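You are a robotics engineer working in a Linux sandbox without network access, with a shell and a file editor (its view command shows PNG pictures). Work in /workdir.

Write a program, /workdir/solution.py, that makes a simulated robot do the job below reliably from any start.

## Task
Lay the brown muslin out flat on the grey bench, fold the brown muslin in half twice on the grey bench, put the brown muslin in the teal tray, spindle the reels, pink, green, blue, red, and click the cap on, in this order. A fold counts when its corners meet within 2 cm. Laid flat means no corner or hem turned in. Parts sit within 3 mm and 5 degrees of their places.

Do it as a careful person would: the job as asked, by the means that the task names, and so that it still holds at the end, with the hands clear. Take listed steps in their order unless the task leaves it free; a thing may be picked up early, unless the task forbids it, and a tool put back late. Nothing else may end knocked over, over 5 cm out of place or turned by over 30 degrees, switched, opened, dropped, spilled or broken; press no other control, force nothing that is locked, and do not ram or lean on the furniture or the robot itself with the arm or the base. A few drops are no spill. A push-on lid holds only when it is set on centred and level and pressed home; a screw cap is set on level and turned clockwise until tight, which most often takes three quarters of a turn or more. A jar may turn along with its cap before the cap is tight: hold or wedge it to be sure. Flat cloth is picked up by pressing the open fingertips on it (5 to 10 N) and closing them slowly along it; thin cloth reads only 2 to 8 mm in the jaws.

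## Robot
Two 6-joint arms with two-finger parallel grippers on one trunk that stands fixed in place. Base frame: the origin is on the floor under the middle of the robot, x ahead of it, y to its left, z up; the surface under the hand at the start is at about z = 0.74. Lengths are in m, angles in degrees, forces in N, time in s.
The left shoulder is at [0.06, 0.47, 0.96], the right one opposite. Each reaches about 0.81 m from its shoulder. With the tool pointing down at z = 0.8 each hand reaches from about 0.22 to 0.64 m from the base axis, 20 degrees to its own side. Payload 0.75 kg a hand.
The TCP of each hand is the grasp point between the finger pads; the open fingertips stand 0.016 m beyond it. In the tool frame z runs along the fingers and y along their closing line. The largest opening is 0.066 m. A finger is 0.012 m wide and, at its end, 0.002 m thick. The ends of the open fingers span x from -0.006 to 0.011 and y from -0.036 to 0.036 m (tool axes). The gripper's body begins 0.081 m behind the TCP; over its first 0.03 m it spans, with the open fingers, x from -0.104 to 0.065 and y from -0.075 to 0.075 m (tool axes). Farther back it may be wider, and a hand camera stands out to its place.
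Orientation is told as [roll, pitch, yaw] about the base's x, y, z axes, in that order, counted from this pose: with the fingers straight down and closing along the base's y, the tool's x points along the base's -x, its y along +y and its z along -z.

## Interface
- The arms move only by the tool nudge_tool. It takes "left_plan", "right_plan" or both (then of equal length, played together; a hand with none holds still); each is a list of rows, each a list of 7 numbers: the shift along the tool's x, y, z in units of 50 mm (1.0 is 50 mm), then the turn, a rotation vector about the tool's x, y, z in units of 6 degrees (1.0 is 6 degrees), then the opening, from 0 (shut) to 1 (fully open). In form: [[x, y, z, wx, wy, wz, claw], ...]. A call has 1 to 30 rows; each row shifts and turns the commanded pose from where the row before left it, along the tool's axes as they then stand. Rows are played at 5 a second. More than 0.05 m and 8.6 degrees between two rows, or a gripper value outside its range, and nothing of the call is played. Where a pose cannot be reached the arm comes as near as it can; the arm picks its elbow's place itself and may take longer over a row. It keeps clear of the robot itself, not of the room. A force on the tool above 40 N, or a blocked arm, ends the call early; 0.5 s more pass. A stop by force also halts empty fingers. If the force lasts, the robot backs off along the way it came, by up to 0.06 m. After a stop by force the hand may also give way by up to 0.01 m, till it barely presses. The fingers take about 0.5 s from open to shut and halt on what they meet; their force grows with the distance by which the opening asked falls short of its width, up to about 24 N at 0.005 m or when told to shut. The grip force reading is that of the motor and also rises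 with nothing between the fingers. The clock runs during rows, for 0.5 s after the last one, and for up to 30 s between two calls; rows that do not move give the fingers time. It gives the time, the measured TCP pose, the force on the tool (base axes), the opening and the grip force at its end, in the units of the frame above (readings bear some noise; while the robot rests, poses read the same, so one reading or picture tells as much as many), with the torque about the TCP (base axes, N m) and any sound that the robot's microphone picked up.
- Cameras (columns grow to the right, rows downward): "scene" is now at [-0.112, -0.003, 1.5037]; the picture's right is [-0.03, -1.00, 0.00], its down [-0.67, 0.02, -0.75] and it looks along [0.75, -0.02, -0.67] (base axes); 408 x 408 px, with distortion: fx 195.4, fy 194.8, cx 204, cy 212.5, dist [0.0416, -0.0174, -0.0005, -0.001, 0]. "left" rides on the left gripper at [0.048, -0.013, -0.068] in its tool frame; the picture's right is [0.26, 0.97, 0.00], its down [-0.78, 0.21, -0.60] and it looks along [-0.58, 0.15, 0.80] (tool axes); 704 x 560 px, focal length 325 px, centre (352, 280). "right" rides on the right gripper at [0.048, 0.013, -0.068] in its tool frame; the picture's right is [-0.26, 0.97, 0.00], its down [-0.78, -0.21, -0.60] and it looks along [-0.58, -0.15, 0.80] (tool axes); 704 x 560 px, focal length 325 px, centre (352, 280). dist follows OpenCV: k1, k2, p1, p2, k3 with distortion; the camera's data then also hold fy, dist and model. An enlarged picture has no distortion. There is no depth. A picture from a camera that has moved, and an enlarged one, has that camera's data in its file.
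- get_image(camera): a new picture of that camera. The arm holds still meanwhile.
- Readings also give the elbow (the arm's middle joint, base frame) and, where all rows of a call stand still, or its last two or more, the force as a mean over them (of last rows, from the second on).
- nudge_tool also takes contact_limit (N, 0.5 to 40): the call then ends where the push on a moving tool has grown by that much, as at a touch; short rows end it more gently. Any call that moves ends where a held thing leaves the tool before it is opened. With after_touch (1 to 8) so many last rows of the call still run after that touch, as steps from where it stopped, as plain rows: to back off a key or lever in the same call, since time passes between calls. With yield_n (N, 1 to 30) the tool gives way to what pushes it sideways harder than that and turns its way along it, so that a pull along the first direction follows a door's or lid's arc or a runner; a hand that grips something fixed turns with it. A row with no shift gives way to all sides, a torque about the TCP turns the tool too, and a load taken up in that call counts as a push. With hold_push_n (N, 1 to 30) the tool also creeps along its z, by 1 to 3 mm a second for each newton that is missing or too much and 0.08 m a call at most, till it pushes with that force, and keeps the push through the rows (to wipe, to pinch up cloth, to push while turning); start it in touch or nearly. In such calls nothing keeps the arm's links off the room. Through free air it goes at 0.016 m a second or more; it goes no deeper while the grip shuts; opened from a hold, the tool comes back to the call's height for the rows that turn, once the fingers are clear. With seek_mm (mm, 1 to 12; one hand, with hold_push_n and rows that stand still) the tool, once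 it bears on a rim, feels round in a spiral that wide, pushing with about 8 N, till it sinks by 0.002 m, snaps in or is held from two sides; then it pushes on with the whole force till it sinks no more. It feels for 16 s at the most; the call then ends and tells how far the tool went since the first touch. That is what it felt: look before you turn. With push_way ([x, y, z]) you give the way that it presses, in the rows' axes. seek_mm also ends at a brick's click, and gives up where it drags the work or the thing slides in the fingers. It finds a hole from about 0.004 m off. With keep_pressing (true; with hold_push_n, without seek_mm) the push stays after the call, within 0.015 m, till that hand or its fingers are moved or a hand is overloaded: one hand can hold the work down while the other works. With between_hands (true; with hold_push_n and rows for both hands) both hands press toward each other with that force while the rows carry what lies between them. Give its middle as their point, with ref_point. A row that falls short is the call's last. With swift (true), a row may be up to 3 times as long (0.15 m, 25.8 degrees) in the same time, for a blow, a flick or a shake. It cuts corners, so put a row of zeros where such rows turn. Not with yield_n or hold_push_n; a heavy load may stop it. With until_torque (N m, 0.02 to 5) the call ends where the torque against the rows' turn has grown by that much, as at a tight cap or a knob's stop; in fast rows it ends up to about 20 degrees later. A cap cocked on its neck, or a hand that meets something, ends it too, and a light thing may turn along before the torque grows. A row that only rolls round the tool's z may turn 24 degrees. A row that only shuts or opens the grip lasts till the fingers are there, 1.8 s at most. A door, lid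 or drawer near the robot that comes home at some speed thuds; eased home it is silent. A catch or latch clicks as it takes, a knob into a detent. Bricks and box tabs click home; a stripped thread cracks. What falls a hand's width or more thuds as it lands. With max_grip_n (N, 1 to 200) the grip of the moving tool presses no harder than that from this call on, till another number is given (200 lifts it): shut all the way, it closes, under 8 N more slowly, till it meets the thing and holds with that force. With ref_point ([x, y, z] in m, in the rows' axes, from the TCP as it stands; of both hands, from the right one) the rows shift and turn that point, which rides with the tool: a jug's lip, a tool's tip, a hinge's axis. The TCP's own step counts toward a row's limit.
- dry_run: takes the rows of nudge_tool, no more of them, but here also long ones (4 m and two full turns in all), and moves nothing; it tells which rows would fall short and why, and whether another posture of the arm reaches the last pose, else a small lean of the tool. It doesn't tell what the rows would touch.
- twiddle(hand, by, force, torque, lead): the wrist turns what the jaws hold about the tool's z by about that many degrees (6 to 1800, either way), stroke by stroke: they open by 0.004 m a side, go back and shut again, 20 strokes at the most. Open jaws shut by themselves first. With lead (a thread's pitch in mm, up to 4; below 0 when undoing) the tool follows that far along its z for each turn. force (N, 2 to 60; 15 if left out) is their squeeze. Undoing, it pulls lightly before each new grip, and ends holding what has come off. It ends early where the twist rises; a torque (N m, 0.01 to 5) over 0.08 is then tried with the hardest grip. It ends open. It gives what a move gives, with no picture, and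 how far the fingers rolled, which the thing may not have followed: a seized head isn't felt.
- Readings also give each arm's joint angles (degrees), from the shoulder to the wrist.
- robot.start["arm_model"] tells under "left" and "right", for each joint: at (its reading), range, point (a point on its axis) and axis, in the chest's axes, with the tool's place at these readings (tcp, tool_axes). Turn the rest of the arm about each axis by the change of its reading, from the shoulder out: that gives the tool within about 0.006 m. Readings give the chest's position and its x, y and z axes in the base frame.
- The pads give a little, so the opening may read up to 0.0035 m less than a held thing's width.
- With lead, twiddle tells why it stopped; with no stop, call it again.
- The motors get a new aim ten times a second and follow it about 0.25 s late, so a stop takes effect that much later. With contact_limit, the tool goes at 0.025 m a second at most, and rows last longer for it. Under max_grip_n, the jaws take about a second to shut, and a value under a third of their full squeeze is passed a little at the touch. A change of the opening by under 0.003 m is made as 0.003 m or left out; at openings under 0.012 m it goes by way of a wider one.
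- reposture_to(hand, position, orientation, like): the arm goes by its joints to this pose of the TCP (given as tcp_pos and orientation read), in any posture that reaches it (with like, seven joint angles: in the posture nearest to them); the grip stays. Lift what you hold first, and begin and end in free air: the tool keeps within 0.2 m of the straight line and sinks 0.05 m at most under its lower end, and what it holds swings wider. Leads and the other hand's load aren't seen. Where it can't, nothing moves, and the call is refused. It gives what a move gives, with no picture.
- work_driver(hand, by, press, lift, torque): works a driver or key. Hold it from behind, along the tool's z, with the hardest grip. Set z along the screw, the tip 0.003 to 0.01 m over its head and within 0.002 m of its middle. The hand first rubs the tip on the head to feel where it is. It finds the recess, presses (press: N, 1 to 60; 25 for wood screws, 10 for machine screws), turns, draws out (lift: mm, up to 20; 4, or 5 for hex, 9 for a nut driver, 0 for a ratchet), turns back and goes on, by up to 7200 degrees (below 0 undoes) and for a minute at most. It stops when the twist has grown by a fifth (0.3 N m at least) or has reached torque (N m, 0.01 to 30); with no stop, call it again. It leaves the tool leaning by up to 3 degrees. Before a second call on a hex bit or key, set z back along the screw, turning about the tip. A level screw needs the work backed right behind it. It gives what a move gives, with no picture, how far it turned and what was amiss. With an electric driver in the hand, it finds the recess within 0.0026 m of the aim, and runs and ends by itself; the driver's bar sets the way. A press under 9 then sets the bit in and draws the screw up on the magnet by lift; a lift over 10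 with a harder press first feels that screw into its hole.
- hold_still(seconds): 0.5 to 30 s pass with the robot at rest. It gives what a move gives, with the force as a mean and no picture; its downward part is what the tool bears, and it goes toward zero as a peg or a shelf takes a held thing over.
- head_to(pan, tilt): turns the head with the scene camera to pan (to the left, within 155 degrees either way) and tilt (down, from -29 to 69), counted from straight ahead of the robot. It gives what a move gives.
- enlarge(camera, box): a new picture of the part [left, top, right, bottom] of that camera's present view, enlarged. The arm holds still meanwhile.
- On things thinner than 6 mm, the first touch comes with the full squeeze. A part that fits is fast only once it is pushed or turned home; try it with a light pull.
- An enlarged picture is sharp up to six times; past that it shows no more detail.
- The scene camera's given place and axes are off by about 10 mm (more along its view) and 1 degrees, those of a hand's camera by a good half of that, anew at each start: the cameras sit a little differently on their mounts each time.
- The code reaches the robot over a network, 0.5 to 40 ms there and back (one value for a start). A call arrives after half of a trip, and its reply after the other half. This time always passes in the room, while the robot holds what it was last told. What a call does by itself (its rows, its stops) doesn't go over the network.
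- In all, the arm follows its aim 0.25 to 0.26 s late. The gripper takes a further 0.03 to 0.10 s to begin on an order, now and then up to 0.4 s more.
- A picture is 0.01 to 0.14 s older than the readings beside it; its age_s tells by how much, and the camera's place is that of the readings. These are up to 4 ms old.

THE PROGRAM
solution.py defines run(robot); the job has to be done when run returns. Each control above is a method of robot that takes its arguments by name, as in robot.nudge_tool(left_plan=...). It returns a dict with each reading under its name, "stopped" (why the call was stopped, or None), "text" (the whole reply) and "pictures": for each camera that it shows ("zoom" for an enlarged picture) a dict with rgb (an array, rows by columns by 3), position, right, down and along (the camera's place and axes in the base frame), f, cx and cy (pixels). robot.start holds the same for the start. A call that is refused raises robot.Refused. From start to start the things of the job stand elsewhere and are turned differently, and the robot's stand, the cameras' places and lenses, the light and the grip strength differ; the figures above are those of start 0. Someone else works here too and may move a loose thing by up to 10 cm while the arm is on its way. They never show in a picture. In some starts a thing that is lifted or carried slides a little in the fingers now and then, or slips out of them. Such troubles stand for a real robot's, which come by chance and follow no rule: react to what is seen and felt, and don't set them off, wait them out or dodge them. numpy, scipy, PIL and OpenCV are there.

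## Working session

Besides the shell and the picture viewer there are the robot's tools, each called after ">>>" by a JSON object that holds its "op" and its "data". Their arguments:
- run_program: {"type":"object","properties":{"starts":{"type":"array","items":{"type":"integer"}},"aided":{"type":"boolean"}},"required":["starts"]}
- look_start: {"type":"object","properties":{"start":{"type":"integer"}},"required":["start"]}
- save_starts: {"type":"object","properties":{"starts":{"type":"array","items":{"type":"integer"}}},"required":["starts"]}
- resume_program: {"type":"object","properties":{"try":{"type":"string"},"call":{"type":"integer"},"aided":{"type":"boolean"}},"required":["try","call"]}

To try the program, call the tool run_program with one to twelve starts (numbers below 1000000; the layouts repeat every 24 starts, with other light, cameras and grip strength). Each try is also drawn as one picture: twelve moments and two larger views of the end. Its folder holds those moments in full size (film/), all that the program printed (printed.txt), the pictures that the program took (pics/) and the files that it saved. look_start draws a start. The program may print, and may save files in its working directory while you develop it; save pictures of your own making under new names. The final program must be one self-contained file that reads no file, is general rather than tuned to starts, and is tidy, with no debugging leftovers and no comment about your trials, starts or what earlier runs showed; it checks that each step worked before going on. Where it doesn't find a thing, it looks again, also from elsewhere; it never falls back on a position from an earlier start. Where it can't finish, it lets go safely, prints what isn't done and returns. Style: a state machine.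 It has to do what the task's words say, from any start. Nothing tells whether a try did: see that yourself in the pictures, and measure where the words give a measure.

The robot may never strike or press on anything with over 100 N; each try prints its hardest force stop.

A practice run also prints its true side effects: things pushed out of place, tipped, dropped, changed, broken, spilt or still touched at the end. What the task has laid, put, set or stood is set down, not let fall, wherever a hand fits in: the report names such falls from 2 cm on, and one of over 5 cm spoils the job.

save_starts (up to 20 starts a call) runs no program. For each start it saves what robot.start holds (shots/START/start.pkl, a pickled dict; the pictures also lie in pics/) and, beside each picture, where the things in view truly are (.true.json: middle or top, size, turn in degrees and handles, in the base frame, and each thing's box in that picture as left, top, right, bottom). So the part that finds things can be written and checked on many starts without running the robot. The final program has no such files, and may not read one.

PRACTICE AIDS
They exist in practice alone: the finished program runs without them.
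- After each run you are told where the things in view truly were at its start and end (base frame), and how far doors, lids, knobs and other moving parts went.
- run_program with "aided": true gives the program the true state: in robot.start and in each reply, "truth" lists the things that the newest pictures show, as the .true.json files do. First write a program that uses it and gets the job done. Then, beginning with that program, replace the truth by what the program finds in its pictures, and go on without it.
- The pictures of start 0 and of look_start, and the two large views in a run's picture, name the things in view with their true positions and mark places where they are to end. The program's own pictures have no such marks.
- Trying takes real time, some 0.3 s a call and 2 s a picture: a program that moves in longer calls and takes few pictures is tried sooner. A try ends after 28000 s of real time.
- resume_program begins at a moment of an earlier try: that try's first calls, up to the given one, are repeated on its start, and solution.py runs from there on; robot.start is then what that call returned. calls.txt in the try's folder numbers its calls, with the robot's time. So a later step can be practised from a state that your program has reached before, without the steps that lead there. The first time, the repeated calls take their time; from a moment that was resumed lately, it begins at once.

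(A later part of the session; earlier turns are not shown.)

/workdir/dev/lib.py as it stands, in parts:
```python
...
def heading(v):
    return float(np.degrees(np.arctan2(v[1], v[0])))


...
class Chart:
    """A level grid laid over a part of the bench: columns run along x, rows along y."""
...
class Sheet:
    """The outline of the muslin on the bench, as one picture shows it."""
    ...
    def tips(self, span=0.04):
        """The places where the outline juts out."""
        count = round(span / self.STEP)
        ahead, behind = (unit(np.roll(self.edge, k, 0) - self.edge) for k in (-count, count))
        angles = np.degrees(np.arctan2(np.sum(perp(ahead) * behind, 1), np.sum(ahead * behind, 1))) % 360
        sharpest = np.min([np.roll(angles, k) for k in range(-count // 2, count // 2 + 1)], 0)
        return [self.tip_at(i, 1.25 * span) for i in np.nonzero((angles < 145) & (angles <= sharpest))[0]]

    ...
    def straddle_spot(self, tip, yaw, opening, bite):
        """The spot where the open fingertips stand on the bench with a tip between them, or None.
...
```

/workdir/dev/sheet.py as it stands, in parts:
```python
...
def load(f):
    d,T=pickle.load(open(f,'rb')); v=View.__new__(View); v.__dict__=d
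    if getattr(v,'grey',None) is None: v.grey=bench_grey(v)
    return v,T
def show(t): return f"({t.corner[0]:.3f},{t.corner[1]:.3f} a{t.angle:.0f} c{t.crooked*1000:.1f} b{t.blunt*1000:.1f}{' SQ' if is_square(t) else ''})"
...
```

View /workdir/view/a.png

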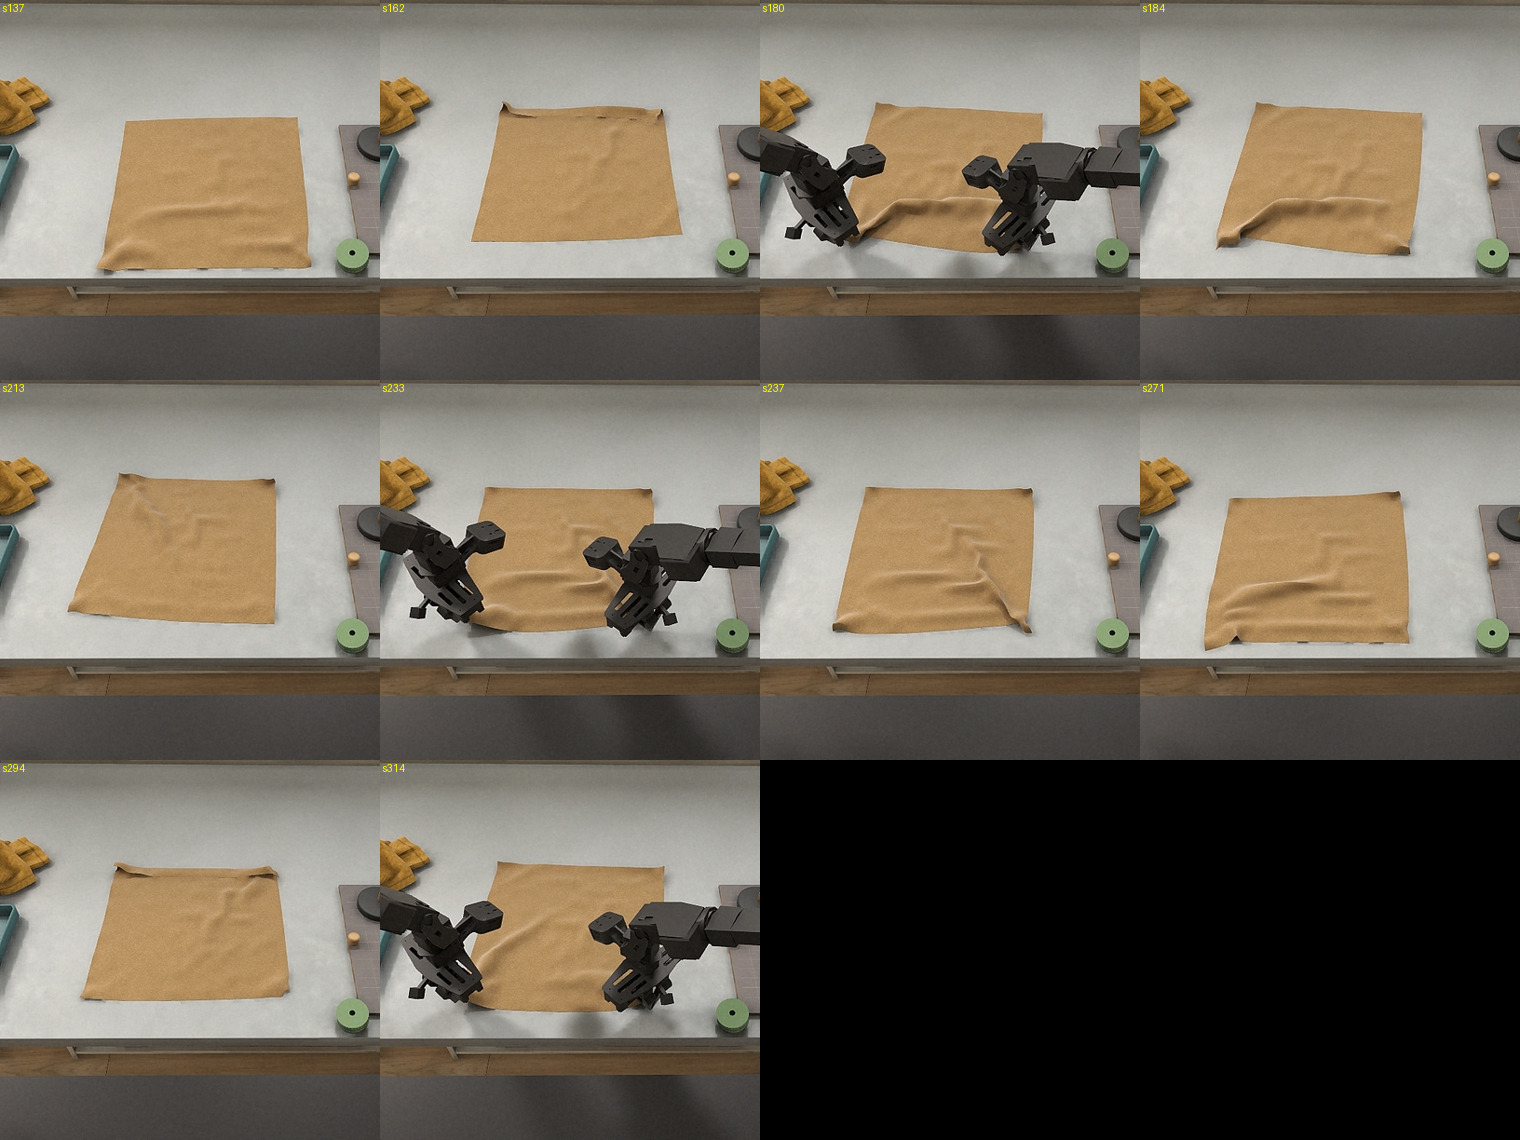

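```bash
cd /workdir/runs/025_start14 && ../../m 3 420 h146.png h239.png h250.png h259.png h186.png h196.png; python - <<'E'
import pickle
v,T=pickle.load(open('/workdir/runs/025_start14/s184.pkl','rb'))
for k,t in T.items(): print(k,t)
E
```

```text
brown muslin {'name': 'brown muslin', 'centre': [0.501, 0.127, 0.742], 'corners': [[0.323, -0.026, 0.741], [0.661, -0.061, 0.743], [0.681, 0.289, 0.754], [0.332, 0.297, 0.741]], 'top_z': 0.763, 'own_corners': [[0.661, -0.061, 0.743], [0.323, -0.026, 0.741], [0.332, 0.297, 0.741], [0.681, 0.289, 0.754]], 'lies_open': 0.93}
grey bench {'name': 'grey bench', 'top': [0.68, 0.035, 0.74], 'size': [1.4, 0.78], 'yaw': -90.0}
tray {'name': 'tray', 'top': [0.418, 0.573, 0.745], 'size': [0.24, 0.24], 'yaw': -89.0}
pink lace reel {'name': 'pink lace reel', 'centre': [0.422, -0.282, 0.76], 'size': [0.056, 0.056, 0.022], 'yaw': -176.0, 'tilt': 0, 'foot_top_z': [0.749, 0.771]}
green lace reel {'name': 'green lace reel', 'centre': [0.311, -0.159, 0.756], 'size': [0.052, 0.052, 0.022], 'yaw': -144.0, 'tilt': 13, 'foot_top_z': [0.739, 0.774]}
blue lace reel {'name': 'blue lace reel', 'centre': [0.392, -0.385, 0.756], 'size': [0.048, 0.048, 0.022], 'yaw': -86.0, 'tilt': 12, 'foot_top_z': [0.74, 0.772]}
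red lace reel {'name': 'red lace reel', 'centre': [0.314, -0.298, 0.758], 'size': [0.044, 0.044, 0.022], 'yaw': -81.0, 'tilt': 22, 'foot_top_z': [0.739, 0.778]}
wooden end cap {'name': 'wooden end cap', 'centre': [0.47, -0.183, 0.757], 'size': [0.022, 0.022, 0.017], 'yaw': -60.0, 'tilt': 0, 'foot_top_z': [0.749, 0.766]}
small project board {'name': 'small project board', 'centre': [0.47, -0.27, 0.744], 'size': [0.19, 0.3, 0.009], 'yaw': -90.0, 'tilt': 0, 'foot_top_z': [0.74, 0.749]}
reel spindle {'name': 'reel spindle', 'centre': [0.56, -0.245, 0.805], 'size': [0.084, 0.084, 0.112], 'yaw': -90.0, 'tilt': 0, 'foot_top_z': [0.749, 0.861]}
teal tray {'name': 'teal tray', 'centre': [0.418, 0.573, 0.755], 'size': [0.25, 0.25, 0.03], 'yaw': -89.0, 'tilt': 0, 'foot_top_z': [0.74, 0.77]}
yellow t-shirt {'name': 'yellow t-shirt', 'centre': [0.643, 0.549, 0.772], 'corners': [[0.545, 0.605, 0.748], [0.69, 0.432, 0.748], [0.742, 0.505, 0.742], [0.572, 0.649, 0.744]], 'top_z': 0.851, 'own_corners': [[0.564, 0.545, 0.741], [0.636, 0.553, 0.741], [0.692, 0.451, 0.741], [0.588, 0.626, 0.741]], 'lies_open': 0.2, 'neck': [0.727, 0.527, 0.745]}
```

View /workdir/view/a.png

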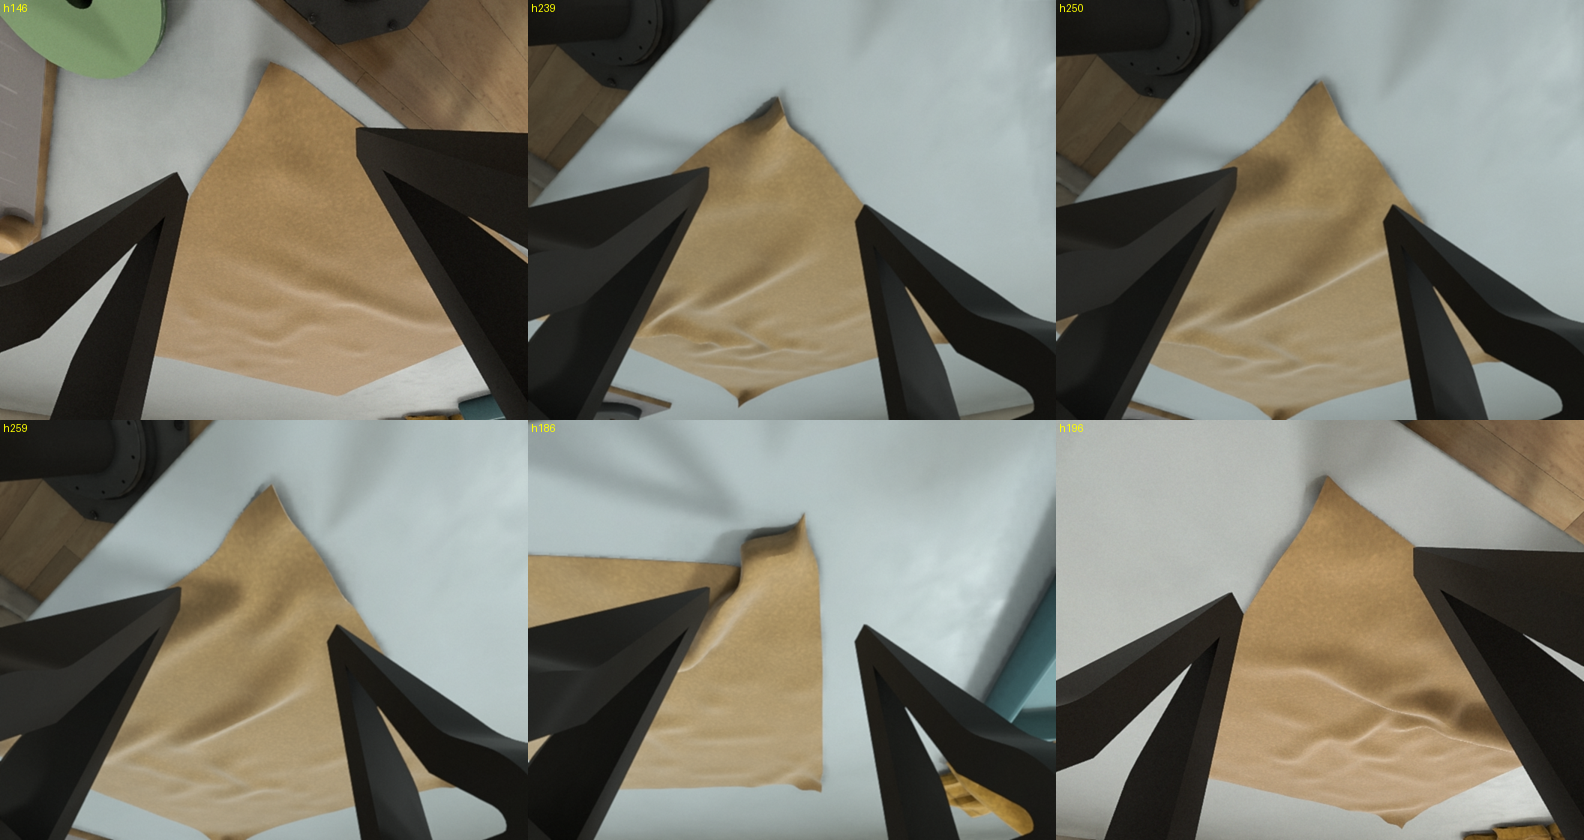

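```bash
cd /workdir && cat dev/sheet.py && cat dev/fake.py && cat src/d_calibration.py
```

```text
import sys,pickle; sys.path.insert(0,'/workdir/dev')
from lib import *
def load(f):
    d,T=pickle.load(open(f,'rb')); v=View.__new__(View); v.__dict__=d
    if getattr(v,'grey',None) is None: v.grey=bench_grey(v)
    return v,T
def show(t): return f"({t.corner[0]:.3f},{t.corner[1]:.3f} a{t.angle:.0f} c{t.crooked*1000:.1f} b{t.blunt*1000:.1f}{' SQ' if is_square(t) else ''})"
if __name__=='__main__':
  for k,f in enumerate(sys.argv[1:]):
    v,T=load(f); front=T['small project board']['centre'][0]-0.19
    sh=Sheet(v,Chart((front-0.002,-0.45),(0.95,0.7),0.0015),np.array([0.45,0.05]),0.004); im=sh.chart.draw(v,v.rgb,0.742).copy()
    for u in sh.chart.to_cells(sh.edge): im[int(round(u[1])),int(round(u[0]))]=(0,255,0)
    for t in sh.tips():
        u=sh.chart.to_cells(t.point).astype(int); cv2.circle(im,tuple(u),4,(255,0,0),1)
        p=sh.straddle_spot(t,heading(t.inward),0.064,0.017)
        if p is not None: cv2.line(im,*[tuple(sh.chart.to_cells(p+s*0.032*perp(t.inward)).astype(int)) for s in (1,-1)],(255,0,255),1)
    for c in T['brown muslin']['own_corners']: cv2.circle(im,tuple(sh.chart.to_cells(np.array(c)).astype(int)),2,(0,0,255),-1)
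    a,b=sh.chart.to_cells(np.array([[front,-0.2],[front+0.45,0.45]])).astype(int)
    im=np.ascontiguousarray(im[a[1]:b[1],a[0]:b[0]].transpose(1,0,2)[::-1,::-1,::-1]); cv2.putText(im,f.split('/')[-2][4:]+' '+f.split('/')[-1][:-4],(60,12),0,0.45,(0,0,0))
    cv2.imwrite(f'/tmp/sh{k:02d}.png',im)
    if '-q' not in sys.argv[0]: print(f,round(sh.share,2),*[show(t) for t in sh.corners()]); print('    ',T['brown muslin']['own_corners'])
import sys; sys.path.insert(0,'/workdir/dev')
from sheet import *
import lib
class Fake:
    def __init__(s,n):
        s.start=pickle.load(open(f'/workdir/shots/{n}/start.pkl','rb')); s.pose={h:read_pose(s.start,h) for h in HANDS}; s.w={h:0.066 for h in HANDS}; s.t=0; s.trace=[]; s.thick=0.002
    def nudge_tool(s,left_plan=None,right_plan=None,**k):
        plans={h:p for h,p in (('left',left_plan),('right',right_plan)) if p}
        for i in range(len(next(iter(plans.values())))):
            for h,p in plans.items():
                r=np.array(p[i]); a,R=s.pose[h]
                assert norm(r[:3])<=1.0 and norm(r[3:6])*6<=8.6,(h,r)
                s.pose[h]=(a+R@r[:3]*0.05,R@turn(np.radians(r[3:6]*6))); s.w[h]=max(r[6]*0.066,s.thick)
            s.t+=0.2; s.trace.append(dict(s.pose))
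        s.t+=0.5; out={'stopped':None,'time_s':s.t}
        for h in HANDS:
            out[h+'_tcp_pos']=s.pose[h][0]; out[h+'_orientation']=Rotation.from_matrix(s.pose[h][1]@FINGERS_DOWN.T).as_euler('xyz',degrees=True); out[h+'_opening']=s.w[h]
        return out
def report(name,rig):
    f=rig.robot; tr=f.trace; f.trace=[]
    sp={h:min((rig.arms[h].joints(*p[h])[2],i) for i,p in enumerate(tr)) for h in HANDS}
    def gap(p):
        a,b=[p[h][0]+np.r_[hand_points(h,0.03)]@p[h][1].T for h in HANDS]; return np.linalg.norm(a[:,None]-b[None],axis=-1).min()
    g=min((gap(p),i) for i,p in enumerate(tr))
    print(name,'t',round(f.t),'rows',len(tr),'spare',{h:(round(float(v[0]),1),np.round(tr[v[1]][h][0],2).tolist()) for h,v in sp.items()},'maxlean',[round(max(lean_of(p[h][1]) for p in tr)) for h in HANDS],'gap',round(g[0],3),g[1]); f.t=0
def fakesheet(corners,front):
    class V: grey=np.array([180,180,180.]); 
    ch=Chart((front-0.002,-0.45),(0.95,0.7),0.0015); im=np.full(ch.shape+(3,),180,np.uint8)
    cv2.fillPoly(im,[np.round(ch.to_cells(np.array(corners))).astype(np.int32)],(170,130,80)); V.rgb=im; ch.draw=lambda v,i,z:i
    return Sheet(V,ch,np.array([0.45,0.1]),0.004)
def rect(x0,x1,y0,y1,front): return fakesheet([(x0,y0),(x1,y0),(x1,y1),(x0,y1)],front)
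if __name__=='__main__':
  for front,right in ((0.28,-0.1),(0.23,-0.05)):
    rig=Rig(Fake(14)); rig.move(PARKED); rig.robot.trace=[]
    m=Muslin(rig,front,right,[]); m.aim=lambda h,g,b,e:g; x,y=m.place
    def go(name,fn,*sheets):
        q=list(sheets); m.see=lambda:q.pop(0) if len(q)>1 else q[0]
        try: fn()
        except Trouble as e: print('TROUBLE',name,e); m.put_down(); park(rig)
        report(name,rig)
    heap=fakesheet([(0.47,0.0),(0.53,-0.1),(0.6,0.0),(0.53,0.1)],front)
    go('crossR',lambda:m.open_crosswise(m.lift_by_a_corner(fakesheet([(0.47,-0.05),(0.45,-0.14),(0.55,-0.07),(0.6,0.0),(0.53,0.02)],front))),fakesheet([(front+0.2,right),(front+0.22,0.1),(front+0.08,0.2),(front+0.07,0.05)],front))
    go('crossL',lambda:m.open_crosswise(m.lift_by_a_corner(fakesheet([(0.47,0.15),(0.53,0.1),(0.6,0.15),(0.53,0.25)],front))),fakesheet([(front+0.2,0.3),(front+0.22,0.1),(front+0.1,right+0.07),(front+0.07,0.15)],front))
    tri=fakesheet([(front+0.045,right+0.235),(front+0.3,right+0.01),(front+0.3,right+0.45),(front+0.26,right+0.485)],front)
    go('rough',lambda:m.open_further(tri),tri)
    flat=rect(x,x+0.352,y-0.02,y+0.332,front)
    go('fine',lambda:m.open_further(flat),rect(x,x+0.352,y,y+0.352,front))
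    for dy in (0,-0.03,0.03):
        y=m.place[1]+dy
        go('fold1',lambda:m.fold_once(rect(x,x+0.352,y,y+0.352,front)),rect(x,front+0.2,y,y+0.352,front))
        go('fold2',lambda:m.fold_twice(rect(front+0.035,front+0.205,y,y+0.352,front)),rect(front+0.035,front+0.205,m.place[1],m.place[1]+0.195,front))
    y=m.place[1]
    go('stow',lambda:m.lay_in_tray(rect(front+0.035,front+0.205,y+0.025,y+0.195,front),np.array([front+0.135,right+0.67,0])),flat)


# ---------------------------------------------------------------- finding the true poses of arms and cameras

# Where each hand looks from: the thing, the fingertips' place from it, the yaw and the lean.
SURVEY_VIEWS = {
    "right": (("reels", -0.04, -0.04, 0.2, 10, 0), ("reels", 0.03, -0.08, 0.2, 55, 5), ("reels", 0.1, -0.02, 0.2, 100, 0),
              ("reels", -0.03, 0.02, 0.16, -10, 0), ("reels", -0.07, 0.13, 0.2, -50, 5), ("reels", 0.06, 0.16, 0.17, -70, 5),
              ("reels", 0.0, 0.25, 0.2, -75, 15), ("tray", -0.08, -0.22, 0.2, 60, 15), ("reels", -0.05, 0.08, 0.27, 0, 20)),
    "left": (("tray", -0.1, 0.15, 0.2, -45, 5), ("tray", 0.04, 0.19, 0.18, -100, 5), ("tray", -0.12, 0.0, 0.2, 5, 0),
             ("tray", -0.1, -0.15, 0.17, 45, 10), ("tray", 0.03, -0.2, 0.17, 75, 0), ("reels", 0.04, 0.24, 0.17, -100, 0),
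             ("reels", -0.08, 0.17, 0.15, -55, 5), ("reels", -0.1, 0.13, 0.18, -10, 0), ("tray", -0.06, 0.03, 0.28, -30, 25))}


def finger_edges(opening, count):
    """Points on the outline of both fingers in the tool frame, and the outline's directions there."""
    points, tangents = [], []
    for side in (1, -1):
        for (a, b), (first, last) in zip(FINGER_EDGES, ((0.12, 0.7), (0.3, 0.7), (0.15, 1.0))):
            line = a + np.linspace(first, last, count)[:, None] * (b - a) + [0, opening / 2, 0]
            points.append(line * [1, side, 1])
            tangents.append(np.tile(unit(b - a) * [1, side, 1], (count, 1)))
    return np.concatenate(points), np.concatenate(tangents)


class Survey:
    """Fits the errors of both arms and all cameras to pictures of the reels, the board and the bench's edges."""

    def __init__(self, rig):
        self.rig = rig
        self.shots = []
        self.fingers = {}
        self.holes = {}
        self.board = None       # x, y, yaw
        self.tray = None        # x, y, yaw
        self.bench = None       # front and right edge as distances from the origin, and yaw

    def take_pictures(self):
        """The scene camera finds the reels and the tray; then each hand looks at them from all sides."""
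        rig = self.rig
        self.add("scene", rig.scene_view(at_height([[0.25, -0.55], [0.25, 0.55], [0.9, 0.0]], BENCH_Z)))
        reels = guess_reels(self.shots[0]["view"])
        if len(reels) < 3:
            raise Trouble("the reels are not in sight")
        middle = {"reels": np.mean(list(reels.values()), 0) + UP * REEL_HEIGHT / 2,
                  "tray": at_height(guess_tray(self.shots[0]["view"]), BENCH_Z + TRAY_HEIGHT)}
        self.add("scene", rig.scene_view(middle["reels"] + [0.04, 0.0, 0.0], 0.2))
        self.add("scene", rig.scene_view(middle["tray"], 0.2))
        for hand, views in SURVEY_VIEWS.items():
            for thing, dx, dy, dz, yaw, lean in views:
                tip = middle[thing] + [dx, dy, dz - FINGERTIP[2]]
                axes = rig.arms[hand].leaned_to_reach(tip, pointing(yaw, lean))
                if axes is not None:
                    rig.move({hand: tip_pose(tip, axes)})
                    self.add(hand, rig.look(hand))
            rig.move({hand: PARKED[hand]})

    def add(self, camera, view):
        shot = {"camera": camera, "view": view, "hidden": None, "holes": {}}
        if camera != "scene":
            shot["pose"] = read_pose(self.rig.reading, camera)
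            shot["joints"] = self.rig.arms[camera].joints(*shot["pose"])[:2]
        hsv = hsv_of(view.rgb, bench_grey(view))
        for name in REEL_RADIUS:
            pixel = find_reel_hole(view, hsv, name, self.holes.get(name), 0.09)
            if pixel is not None:
                shot["holes"][name] = pixel
                self.holes.setdefault(name, view.on_level(pixel, BOARD_Z + REEL_HEIGHT))
        self.shots.append(shot)

    def measure_fingers(self, hand):
        """The fingers are what stays dark in all pictures of a hand; their outline shows how the camera sits."""
        arm, shots = self.rig.arms[hand], [s for s in self.shots if s["camera"] == hand]
        rgb = np.max([s["view"].rgb for s in shots], 0)
        grey = rgb.mean(2)
        dark = opened((grey < 0.5 * np.percentile(grey, 75)).astype(np.uint8), 1)
        for shot in shots:
            shot["hidden"] = cv2.dilate(dark, disc(3))
        view = shots[0]["view"].moved(*arm.mount)
        view.rgb = rgb
        points, tangents = finger_edges(self.rig.opening(hand), 8)
        tips = []
        for side, (mask, _, _) in zip((-1, 1), sorted(blobs(dark)[:2], key=lambda blob: blob[2][0])):
            edge = outline(mask)
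            tips.append(edge[np.argmin(edge @ [1.2 * side, 1.0])])
        corners = (FINGER_EDGES[1, 0] + [0, self.rig.opening(hand) / 2, 0]) * [[1, -1, 1], [1, 1, 1]]
        spread = arm.ERROR_SPREAD[11:]

        def mounted(x):
            return view.moved(*arm.camera_mount(np.r_[np.zeros(11), x]))

        x = least_squares(lambda x: np.r_[(mounted(x).project(corners) - tips).ravel(), x / spread],
                          np.zeros(6), x_scale=spread).x
        for reach in (8, 4, 2):
            pixels, normals, found = find_edges(mounted(x), points, tangents, reach)
            x = least_squares(lambda x: np.r_[np.sum((mounted(x).project(points) - pixels) * normals, 1)[found] / 0.4,
                                              x / spread], x, x_scale=spread, loss="soft_l1").x
        arm.errors[11:] = x
        self.fingers[hand] = view, points[found], pixels[found], normals[found]

    def guess_board(self, view):
        chart = Chart((0.15, -0.75), (0.95, 0.85), 0.004)
        hsv = chart.draw(view, hsv_of(view.rgb, bench_grey(view)), BOARD_Z)
        score = (colour_mask(hsv, "board") & (hsv[..., 2] < 0.9)) - 1.5 * ((hsv[..., 2] > 0.88) & (hsv[..., 1] < 0.1))
        middle = np.mean([p[:2] for p in self.holes.values()], 0)
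        near = np.linalg.norm(chart.points(0.0)[..., :2] - middle, axis=-1) < 0.2
        return best_rectangle(chart, score, BOARD_SIZE, np.arange(-90, 90, 3.0), near)

    @staticmethod
    def board_edges(board):
        return polygon_edges(rectangle(board[:2], BOARD_SIZE, board[2]), BOARD_Z, 16)

    @staticmethod
    def bench_edges(bench):
        ahead = toward(bench[2])
        front = bench[0] * ahead + np.linspace(-0.6, 0.6, 49)[:, None] * perp(ahead)
        right = bench[1] * perp(ahead) + np.linspace(0.33, 0.9, 16)[:, None] * ahead
        ways = np.r_[np.tile(perp(ahead), (len(front), 1)), np.tile(ahead, (len(right), 1))]
        return at_height(np.r_[front, right], BENCH_Z), at_height(ways, 0.0)

    def guess_bench(self):
        """The bench ends where its grey ends in the hands' pictures."""
        chart = Chart((0.1, -0.95), (0.9, 0.6), 0.003)
        grey, seen = np.zeros(chart.shape), np.zeros(chart.shape)
        for shot in self.shots:
            if shot["camera"] != "scene":
                view = shot["view"]
                hsv = hsv_of(view.rgb, bench_grey(view))
                shows = chart.draw(view, 1 - shot["hidden"], BENCH_Z)
                grey += shows * chart.draw(view, ((hsv[..., 1] < 0.13) & (hsv[..., 2] > 0.6)).astype(np.uint8), BENCH_Z)
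                seen += shows
        points = chart.points(0.0)[..., :2][seen > 0]
        vote = (grey / np.maximum(seen, 1) - 0.5)[seen > 0]

        def best_edge(way):
            order = np.argsort(-points @ way)
            total = np.where(points[order] @ way < self.board[:2] @ way - 0.08, np.cumsum(vote[order]), -np.inf)
            return total.max(), points[order[total.argmax()]] @ way

        yaw = max(np.arange(-20, 20.1, 0.5), key=lambda yaw: best_edge(toward(yaw))[0])
        front = best_edge(toward(yaw))[1]
        points, vote = (a[points @ toward(yaw) > front] for a in (points, vote))
        self.bench = np.array([front, best_edge(perp(toward(yaw)))[1], yaw])

    def cameras(self, errors):
        """Places and axes of all shots' cameras, given the errors of the arms and of the scene camera."""
        places, axes = np.zeros((len(self.shots), 3)), np.zeros((len(self.shots), 3, 3))
        for camera, (index, place, pose, points, ways) in self.groups.items():
            if camera == "scene":
                places[index], axes[index] = place + errors[camera][:3], turn(errors[camera][3:]) @ pose
                continue
            arm = self.rig.arms[camera]
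            offset, mount = arm.camera_mount(errors[camera])
            rotation, shift = arm.error_motion(points, ways, errors[camera])
            places[index] = (rotation @ (place + pose @ offset)[..., None])[..., 0] + shift
            axes[index] = rotation @ pose @ mount
        return places, axes

    def group_shots(self):
        self.groups = {}
        for camera in HANDS + ("scene",):
            index = [i for i, s in enumerate(self.shots) if s["camera"] == camera]
            shots = [self.shots[i] for i in index]
            if camera == "scene":
                self.groups[camera] = (index, np.array([s["view"].place for s in shots]),
                                       np.array([s["view"].axes for s in shots]), None, None)
            else:
                self.groups[camera] = (index, *(np.array([s[key][k] for s in shots])
                                                for key in ("pose", "joints") for k in (0, 1)))

    def landmarks(self, holes, board, tray, bench):
        return np.concatenate([holes, self.board_edges(board)[0], tray_edges(tray)[0], self.bench_edges(bench)[0]])

    def sightings(self, shot, reaches):
        """Landmark numbers, pixels and measuring directions in one shot; edges are sought within their reaches."""
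        names, view = list(self.holes), shot["view"]
        rows = [([names.index(name)], [uv], [1.5 * way])
                for (name, uv), way in itertools.product(shot["holes"].items(), np.eye(2))]
        first = len(names)
        for thing, (points, tangents) in (("board", self.board_edges(self.board)), ("tray", tray_edges(self.tray)),
                                          ("bench", self.bench_edges(self.bench))):
            if thing in reaches:
                outside = faces(view, points, tangents)
                uv, across, found = find_edges(
                    view, points, tangents, reaches[thing], shot["hidden"], tealness(view) if thing == "tray" else None,
                    {"board": outside, "tray": ~outside, "bench": None}[thing])
                if thing == "tray":
                    found &= ~outside
                if thing == "bench" and shot["camera"] == "scene":
                    found &= np.abs(tangents[:, 0]) > 0.5
                rows.append((first + np.nonzero(found)[0], uv[found], across[found]))
            first += len(points)
        return [np.concatenate([row[k] for row in rows] or [np.zeros((0,) + (2,) * (k > 0))]) for k in range(3)]

    def adjust(self, scale, reaches):
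        """One round of the fit, tolerant of misses beyond scale (pixels); tells each camera's share of close ones."""
        names, rig = list(self.holes), self.rig
        seen = [self.sightings(shot, reaches) for shot in self.shots]
        index = np.repeat(np.arange(len(seen)), [len(s[0]) for s in seen])
        mark, pixel, normal = (np.concatenate(part) for part in zip(*seen))
        focal, centre = (np.array([getattr(s["view"], key) for s in self.shots])[index] for key in ("focal", "centre"))
        parts = [rig.arms["left"].errors, rig.arms["right"].errors, rig.scene_error,
                 np.ravel([self.holes[n] for n in names]), self.board, self.tray, self.bench]
        cuts = np.cumsum([len(p) for p in parts])[:-1]
        start = np.concatenate(parts)
        spread = np.r_[Arm.ERROR_SPREAD, Arm.ERROR_SPREAD, [0.012] * 3, np.radians([1.2] * 3),
                       [0.1, 0.1, 0.003] * len(names), [0.1, 0.1, 20] * 3]
        prior = np.where(np.arange(len(start)) < cuts[2], 0.0, start)
        prior[cuts[2] + 2:cuts[3]:3] = BOARD_Z + REEL_HEIGHT - 0.002

        def residuals(x):
            left, right, scene, holes, *outlines = np.split(x, cuts)
            errors = {"left": left, "right": right, "scene": scene}
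            places, axes = self.cameras(errors)
            marks = self.landmarks(holes.reshape(-1, 3), *outlines)
            local = np.einsum("ni,nij->nj", marks[mark.astype(int)] - places[index], axes[index])
            misses = [np.sum((local[:, :2] / local[:, 2:] * focal + centre - pixel) * normal, 1) / scale]
            for hand, (view, points, uv, across) in self.fingers.items():
                mounted = view.moved(*rig.arms[hand].camera_mount(errors[hand]))
                misses.append(np.sum((mounted.project(points) - uv) * across, 1) / 0.5)
            misses = np.concatenate(misses)
            return np.r_[np.sign(misses) * np.sqrt(np.log1p(misses ** 2)), (x - prior) / spread]

        fit = least_squares(residuals, start, x_scale=spread, max_nfev=12)
        left, right, rig.scene_error, holes, self.board, self.tray, self.bench = np.split(fit.x, cuts)
        rig.arms["left"].errors, rig.arms["right"].errors = left, right
        self.holes = dict(zip(names, holes.reshape(-1, 3)))
        for shot, place, axes in zip(self.shots, *self.cameras({"left": left, "right": right, "scene": rig.scene_error})):
            shot["view"] = shot["view"].moved(place, axes)
        close = np.abs(fit.fun[:len(index)]) < 1.2
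        cameras = np.array([s["camera"] for s in self.shots])[index]
        return {camera: float(close[cameras == camera].sum() / max((cameras == camera).sum(), 100))
                for camera in self.groups}

    def solve(self):
        """Fit everything, from coarse to fine; tells for each camera what share of its measurements agree."""
        for hand in HANDS:
            self.measure_fingers(hand)
        self.group_shots()
        for camera, (index, *_) in self.groups.items():
            self.rig.grey[camera] = np.median([bench_grey(self.shots[i]["view"]) for i in index], 0)
        self.board, self.tray, self.bench = np.zeros((3, 3))
        self.adjust(6.0, {})
        self.board, self.tray = self.guess_board(self.shots[0]["view"]), guess_tray(self.shots[0]["view"])
        self.adjust(4.0, {"tray": 45})
        self.adjust(1.5, {"tray": 20, "board": 10})
        self.adjust(0.8, {"tray": 8, "board": 5})
        self.guess_bench()
        self.adjust(0.6, {"tray": 4, "board": 3, "bench": 6})
        return self.adjust(0.4, {"tray": 3, "board": 2, "bench": 2})
```

```bash
cd /workdir && export OMP_NUM_THREADS=1 && cat > /tmp/q.py <<'E'
import sys; sys.path.insert(0,'/workdir/dev')
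from sheet import *
v,T=load('runs/025_start14/h146.pkl')
spot=np.array([0.313,-0.075])
for front in (0.28,0.283,0.286):
  sh=Sheet(v,Chart(np.maximum(spot-0.075,[front,-9]),spot+0.075,0.0007),spot,0.0006)
  for t in sh.tips(0.024): print(front,t.point,show(t),sh.straddle_spot(t,48,0.064,0.017))
v,T=load('runs/025_start14/h239.pkl')
spot=np.array([0.35,0.281])
sh=Sheet(v,Chart(np.maximum(spot-0.075,[front,-9]),spot+0.075,0.0007),spot,0.0006)
for t in sh.tips(0.024): print(front,t.point,show(t),sh.straddle_spot(t,-52,0.064,0.017))
for f in ('s137','s237'):
  v,T=load(f'runs/025_start14/{f}.pkl')
  sh=Sheet(v,Chart((0.28-0.002,-0.45),(0.95,0.7),0.0015),np.array([0.45,0.05]),0.004)
  for t in sh.tips(): print(f,t.point,show(t),heading(t.inward),sh.straddle_spot(t,heading(t.inward),0.064,0.017))
E
python /tmp/q.py; python - <<'E'
import sys; sys.path.insert(0,'/workdir/dev')
from lib import *
import pickle
class U(pickle.Unpickler):
    def persistent_load(s,n): return globals()[n]
st,T=U(open('/workdir/runs/025_start14/ck_0161_spread.pkl','rb')).load()
m=st['muslin']; print(m.front,m.right,m.posts,m.place)
E
```

```text
0.28 [ 3.88455279e-01 -1.10557281e-04] (0.389,0.001 a90 c0.0 b0.6 SQ) [ 0.37589133 -0.01032805]
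0.28 [0.31477058 0.00038529] (0.316,0.001 a115 c1.2 b0.8) None
0.28 [ 0.29278109 -0.03185674] (0.293,-0.040 a148 c1.1 b0.5) None
0.28 [ 0.2947504  -0.08925121] (0.293,-0.091 a88 c0.6 b2.1 SQ) [ 0.30404422 -0.0774349 ]
0.28 [ 0.38696054 -0.10930703] (0.388,-0.091 a331 c2.5 b0.7) None
0.283 [ 3.88655279e-01 -1.10557281e-04] (0.389,0.001 a90 c0.0 b0.6 SQ) [ 0.37609133 -0.01032805]
0.283 [0.3149435 0.0005   ] (0.315,0.001 a115 c1.1 b0.5) None
0.283 [ 0.2921     -0.03376461] (0.292,-0.039 a145 c1.3 b0.5) None
0.283 [ 0.29480429 -0.08930643] (0.293,-0.091 a87 c0.6 b2.2 SQ) [ 0.3040981  -0.07749013]
0.283 [ 0.38701849 -0.10921232] (0.389,-0.091 a330 c2.5 b0.8) None
0.286 [ 0.38796667 -0.09236667] (0.388,-0.092 a87 c0.3 b0.2 SQ) None
0.286 [ 0.3882     -0.00042175] (0.388,0.001 a90 c0.0 b0.9 SQ) [ 0.37563605 -0.01063924]
0.286 [0.31476525 0.0005    ] (0.316,0.001 a115 c1.1 b0.8) None
0.286 [ 0.29255278 -0.03168055] (0.292,-0.041 a148 c1.1 b0.6) None
0.286 [ 0.29471986 -0.08922978] (0.293,-0.091 a87 c0.5 b2.2 SQ) [ 0.30401367 -0.07741348]
0.286 [0.3546 0.206 ] (0.355,0.206 a115 c0.8 b0.2) None
0.286 [0.4246 0.206 ] (0.425,0.206 a90 c0.0 b0.7 SQ) [0.41159737 0.21614553]
0.286 [0.4253    0.3056565] (0.425,0.306 a87 c0.4 b0.4 SQ) None
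0.286 [0.33193694 0.30041231] (0.334,0.297 a111 c1.7 b2.2) None
0.286 [0.3252     0.22061429] (0.325,0.219 a32 c3.7 b0.7) None
s137 [ 0.64750554 -0.08749446] (0.646,-0.088 a95 c0.6 b0.7 SQ) 134.47728139835354 [ 0.63628262 -0.07749216]
s137 [0.63382056 0.26317944] (0.633,0.266 a91 c0.7 b2.0 SQ) -130.1505794098033 [0.62326467 0.2537681 ]
s137 [0.29839951 0.25389951] (0.294,0.252 a86 c2.6 b3.5 SQ) -45.19498130653671 [0.30400821 0.23973821]
s137 [ 0.30187859 -0.08981789] (0.297,-0.090 a84 c2.0 b4.1 SQ) 45.85364106317053 [ 0.30842154 -0.07805184]
s237 [ 0.67400107 -0.0344984 ] (0.675,-0.036 a91 c1.4 b1.6 SQ) 137.55618968767624 [ 0.66468221 -0.02394336]
s237 [0.67660447 0.31376369] (0.678,0.313 a85 c0.8 b1.1 SQ) -135.62627568083076 [0.66586711 0.30185953]
s237 [0.33306478 0.30084718] (0.333,0.300 a105 c3.9 b1.3 SQ) -48.13370927548097 [0.34195865 0.28867552]
s237 [ 0.32817778 -0.02417778] (0.336,-0.018 a82 c6.1 b4.3) 34.96235595197695 [ 0.34952556 -0.01108112]
0.28163906854909143 -0.0989505609003414 [(np.float64(0.5519096539128552), np.float64(-0.2429505609003414), 0.008, 0.862), (np.float64(0.5519096539128552), np.float64(-0.2429505609003414), 0.042, 0.762), (np.float64(0.4238210888795603), np.float64(-0.28133020994272717), 0.031, 0.778), (np.float64(0.3114557454838891), np.float64(-0.15649636849412904), 0.028999999999999998, 0.778), (np.float64(0.31162728783798005), np.float64(-0.2972283472984528), 0.024999999999999998, 0.778), (np.float64(0.394181022493014), np.float64(-0.38710512811033304), 0.027, 0.778)] [ 0.31363907 -0.04      ]
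```

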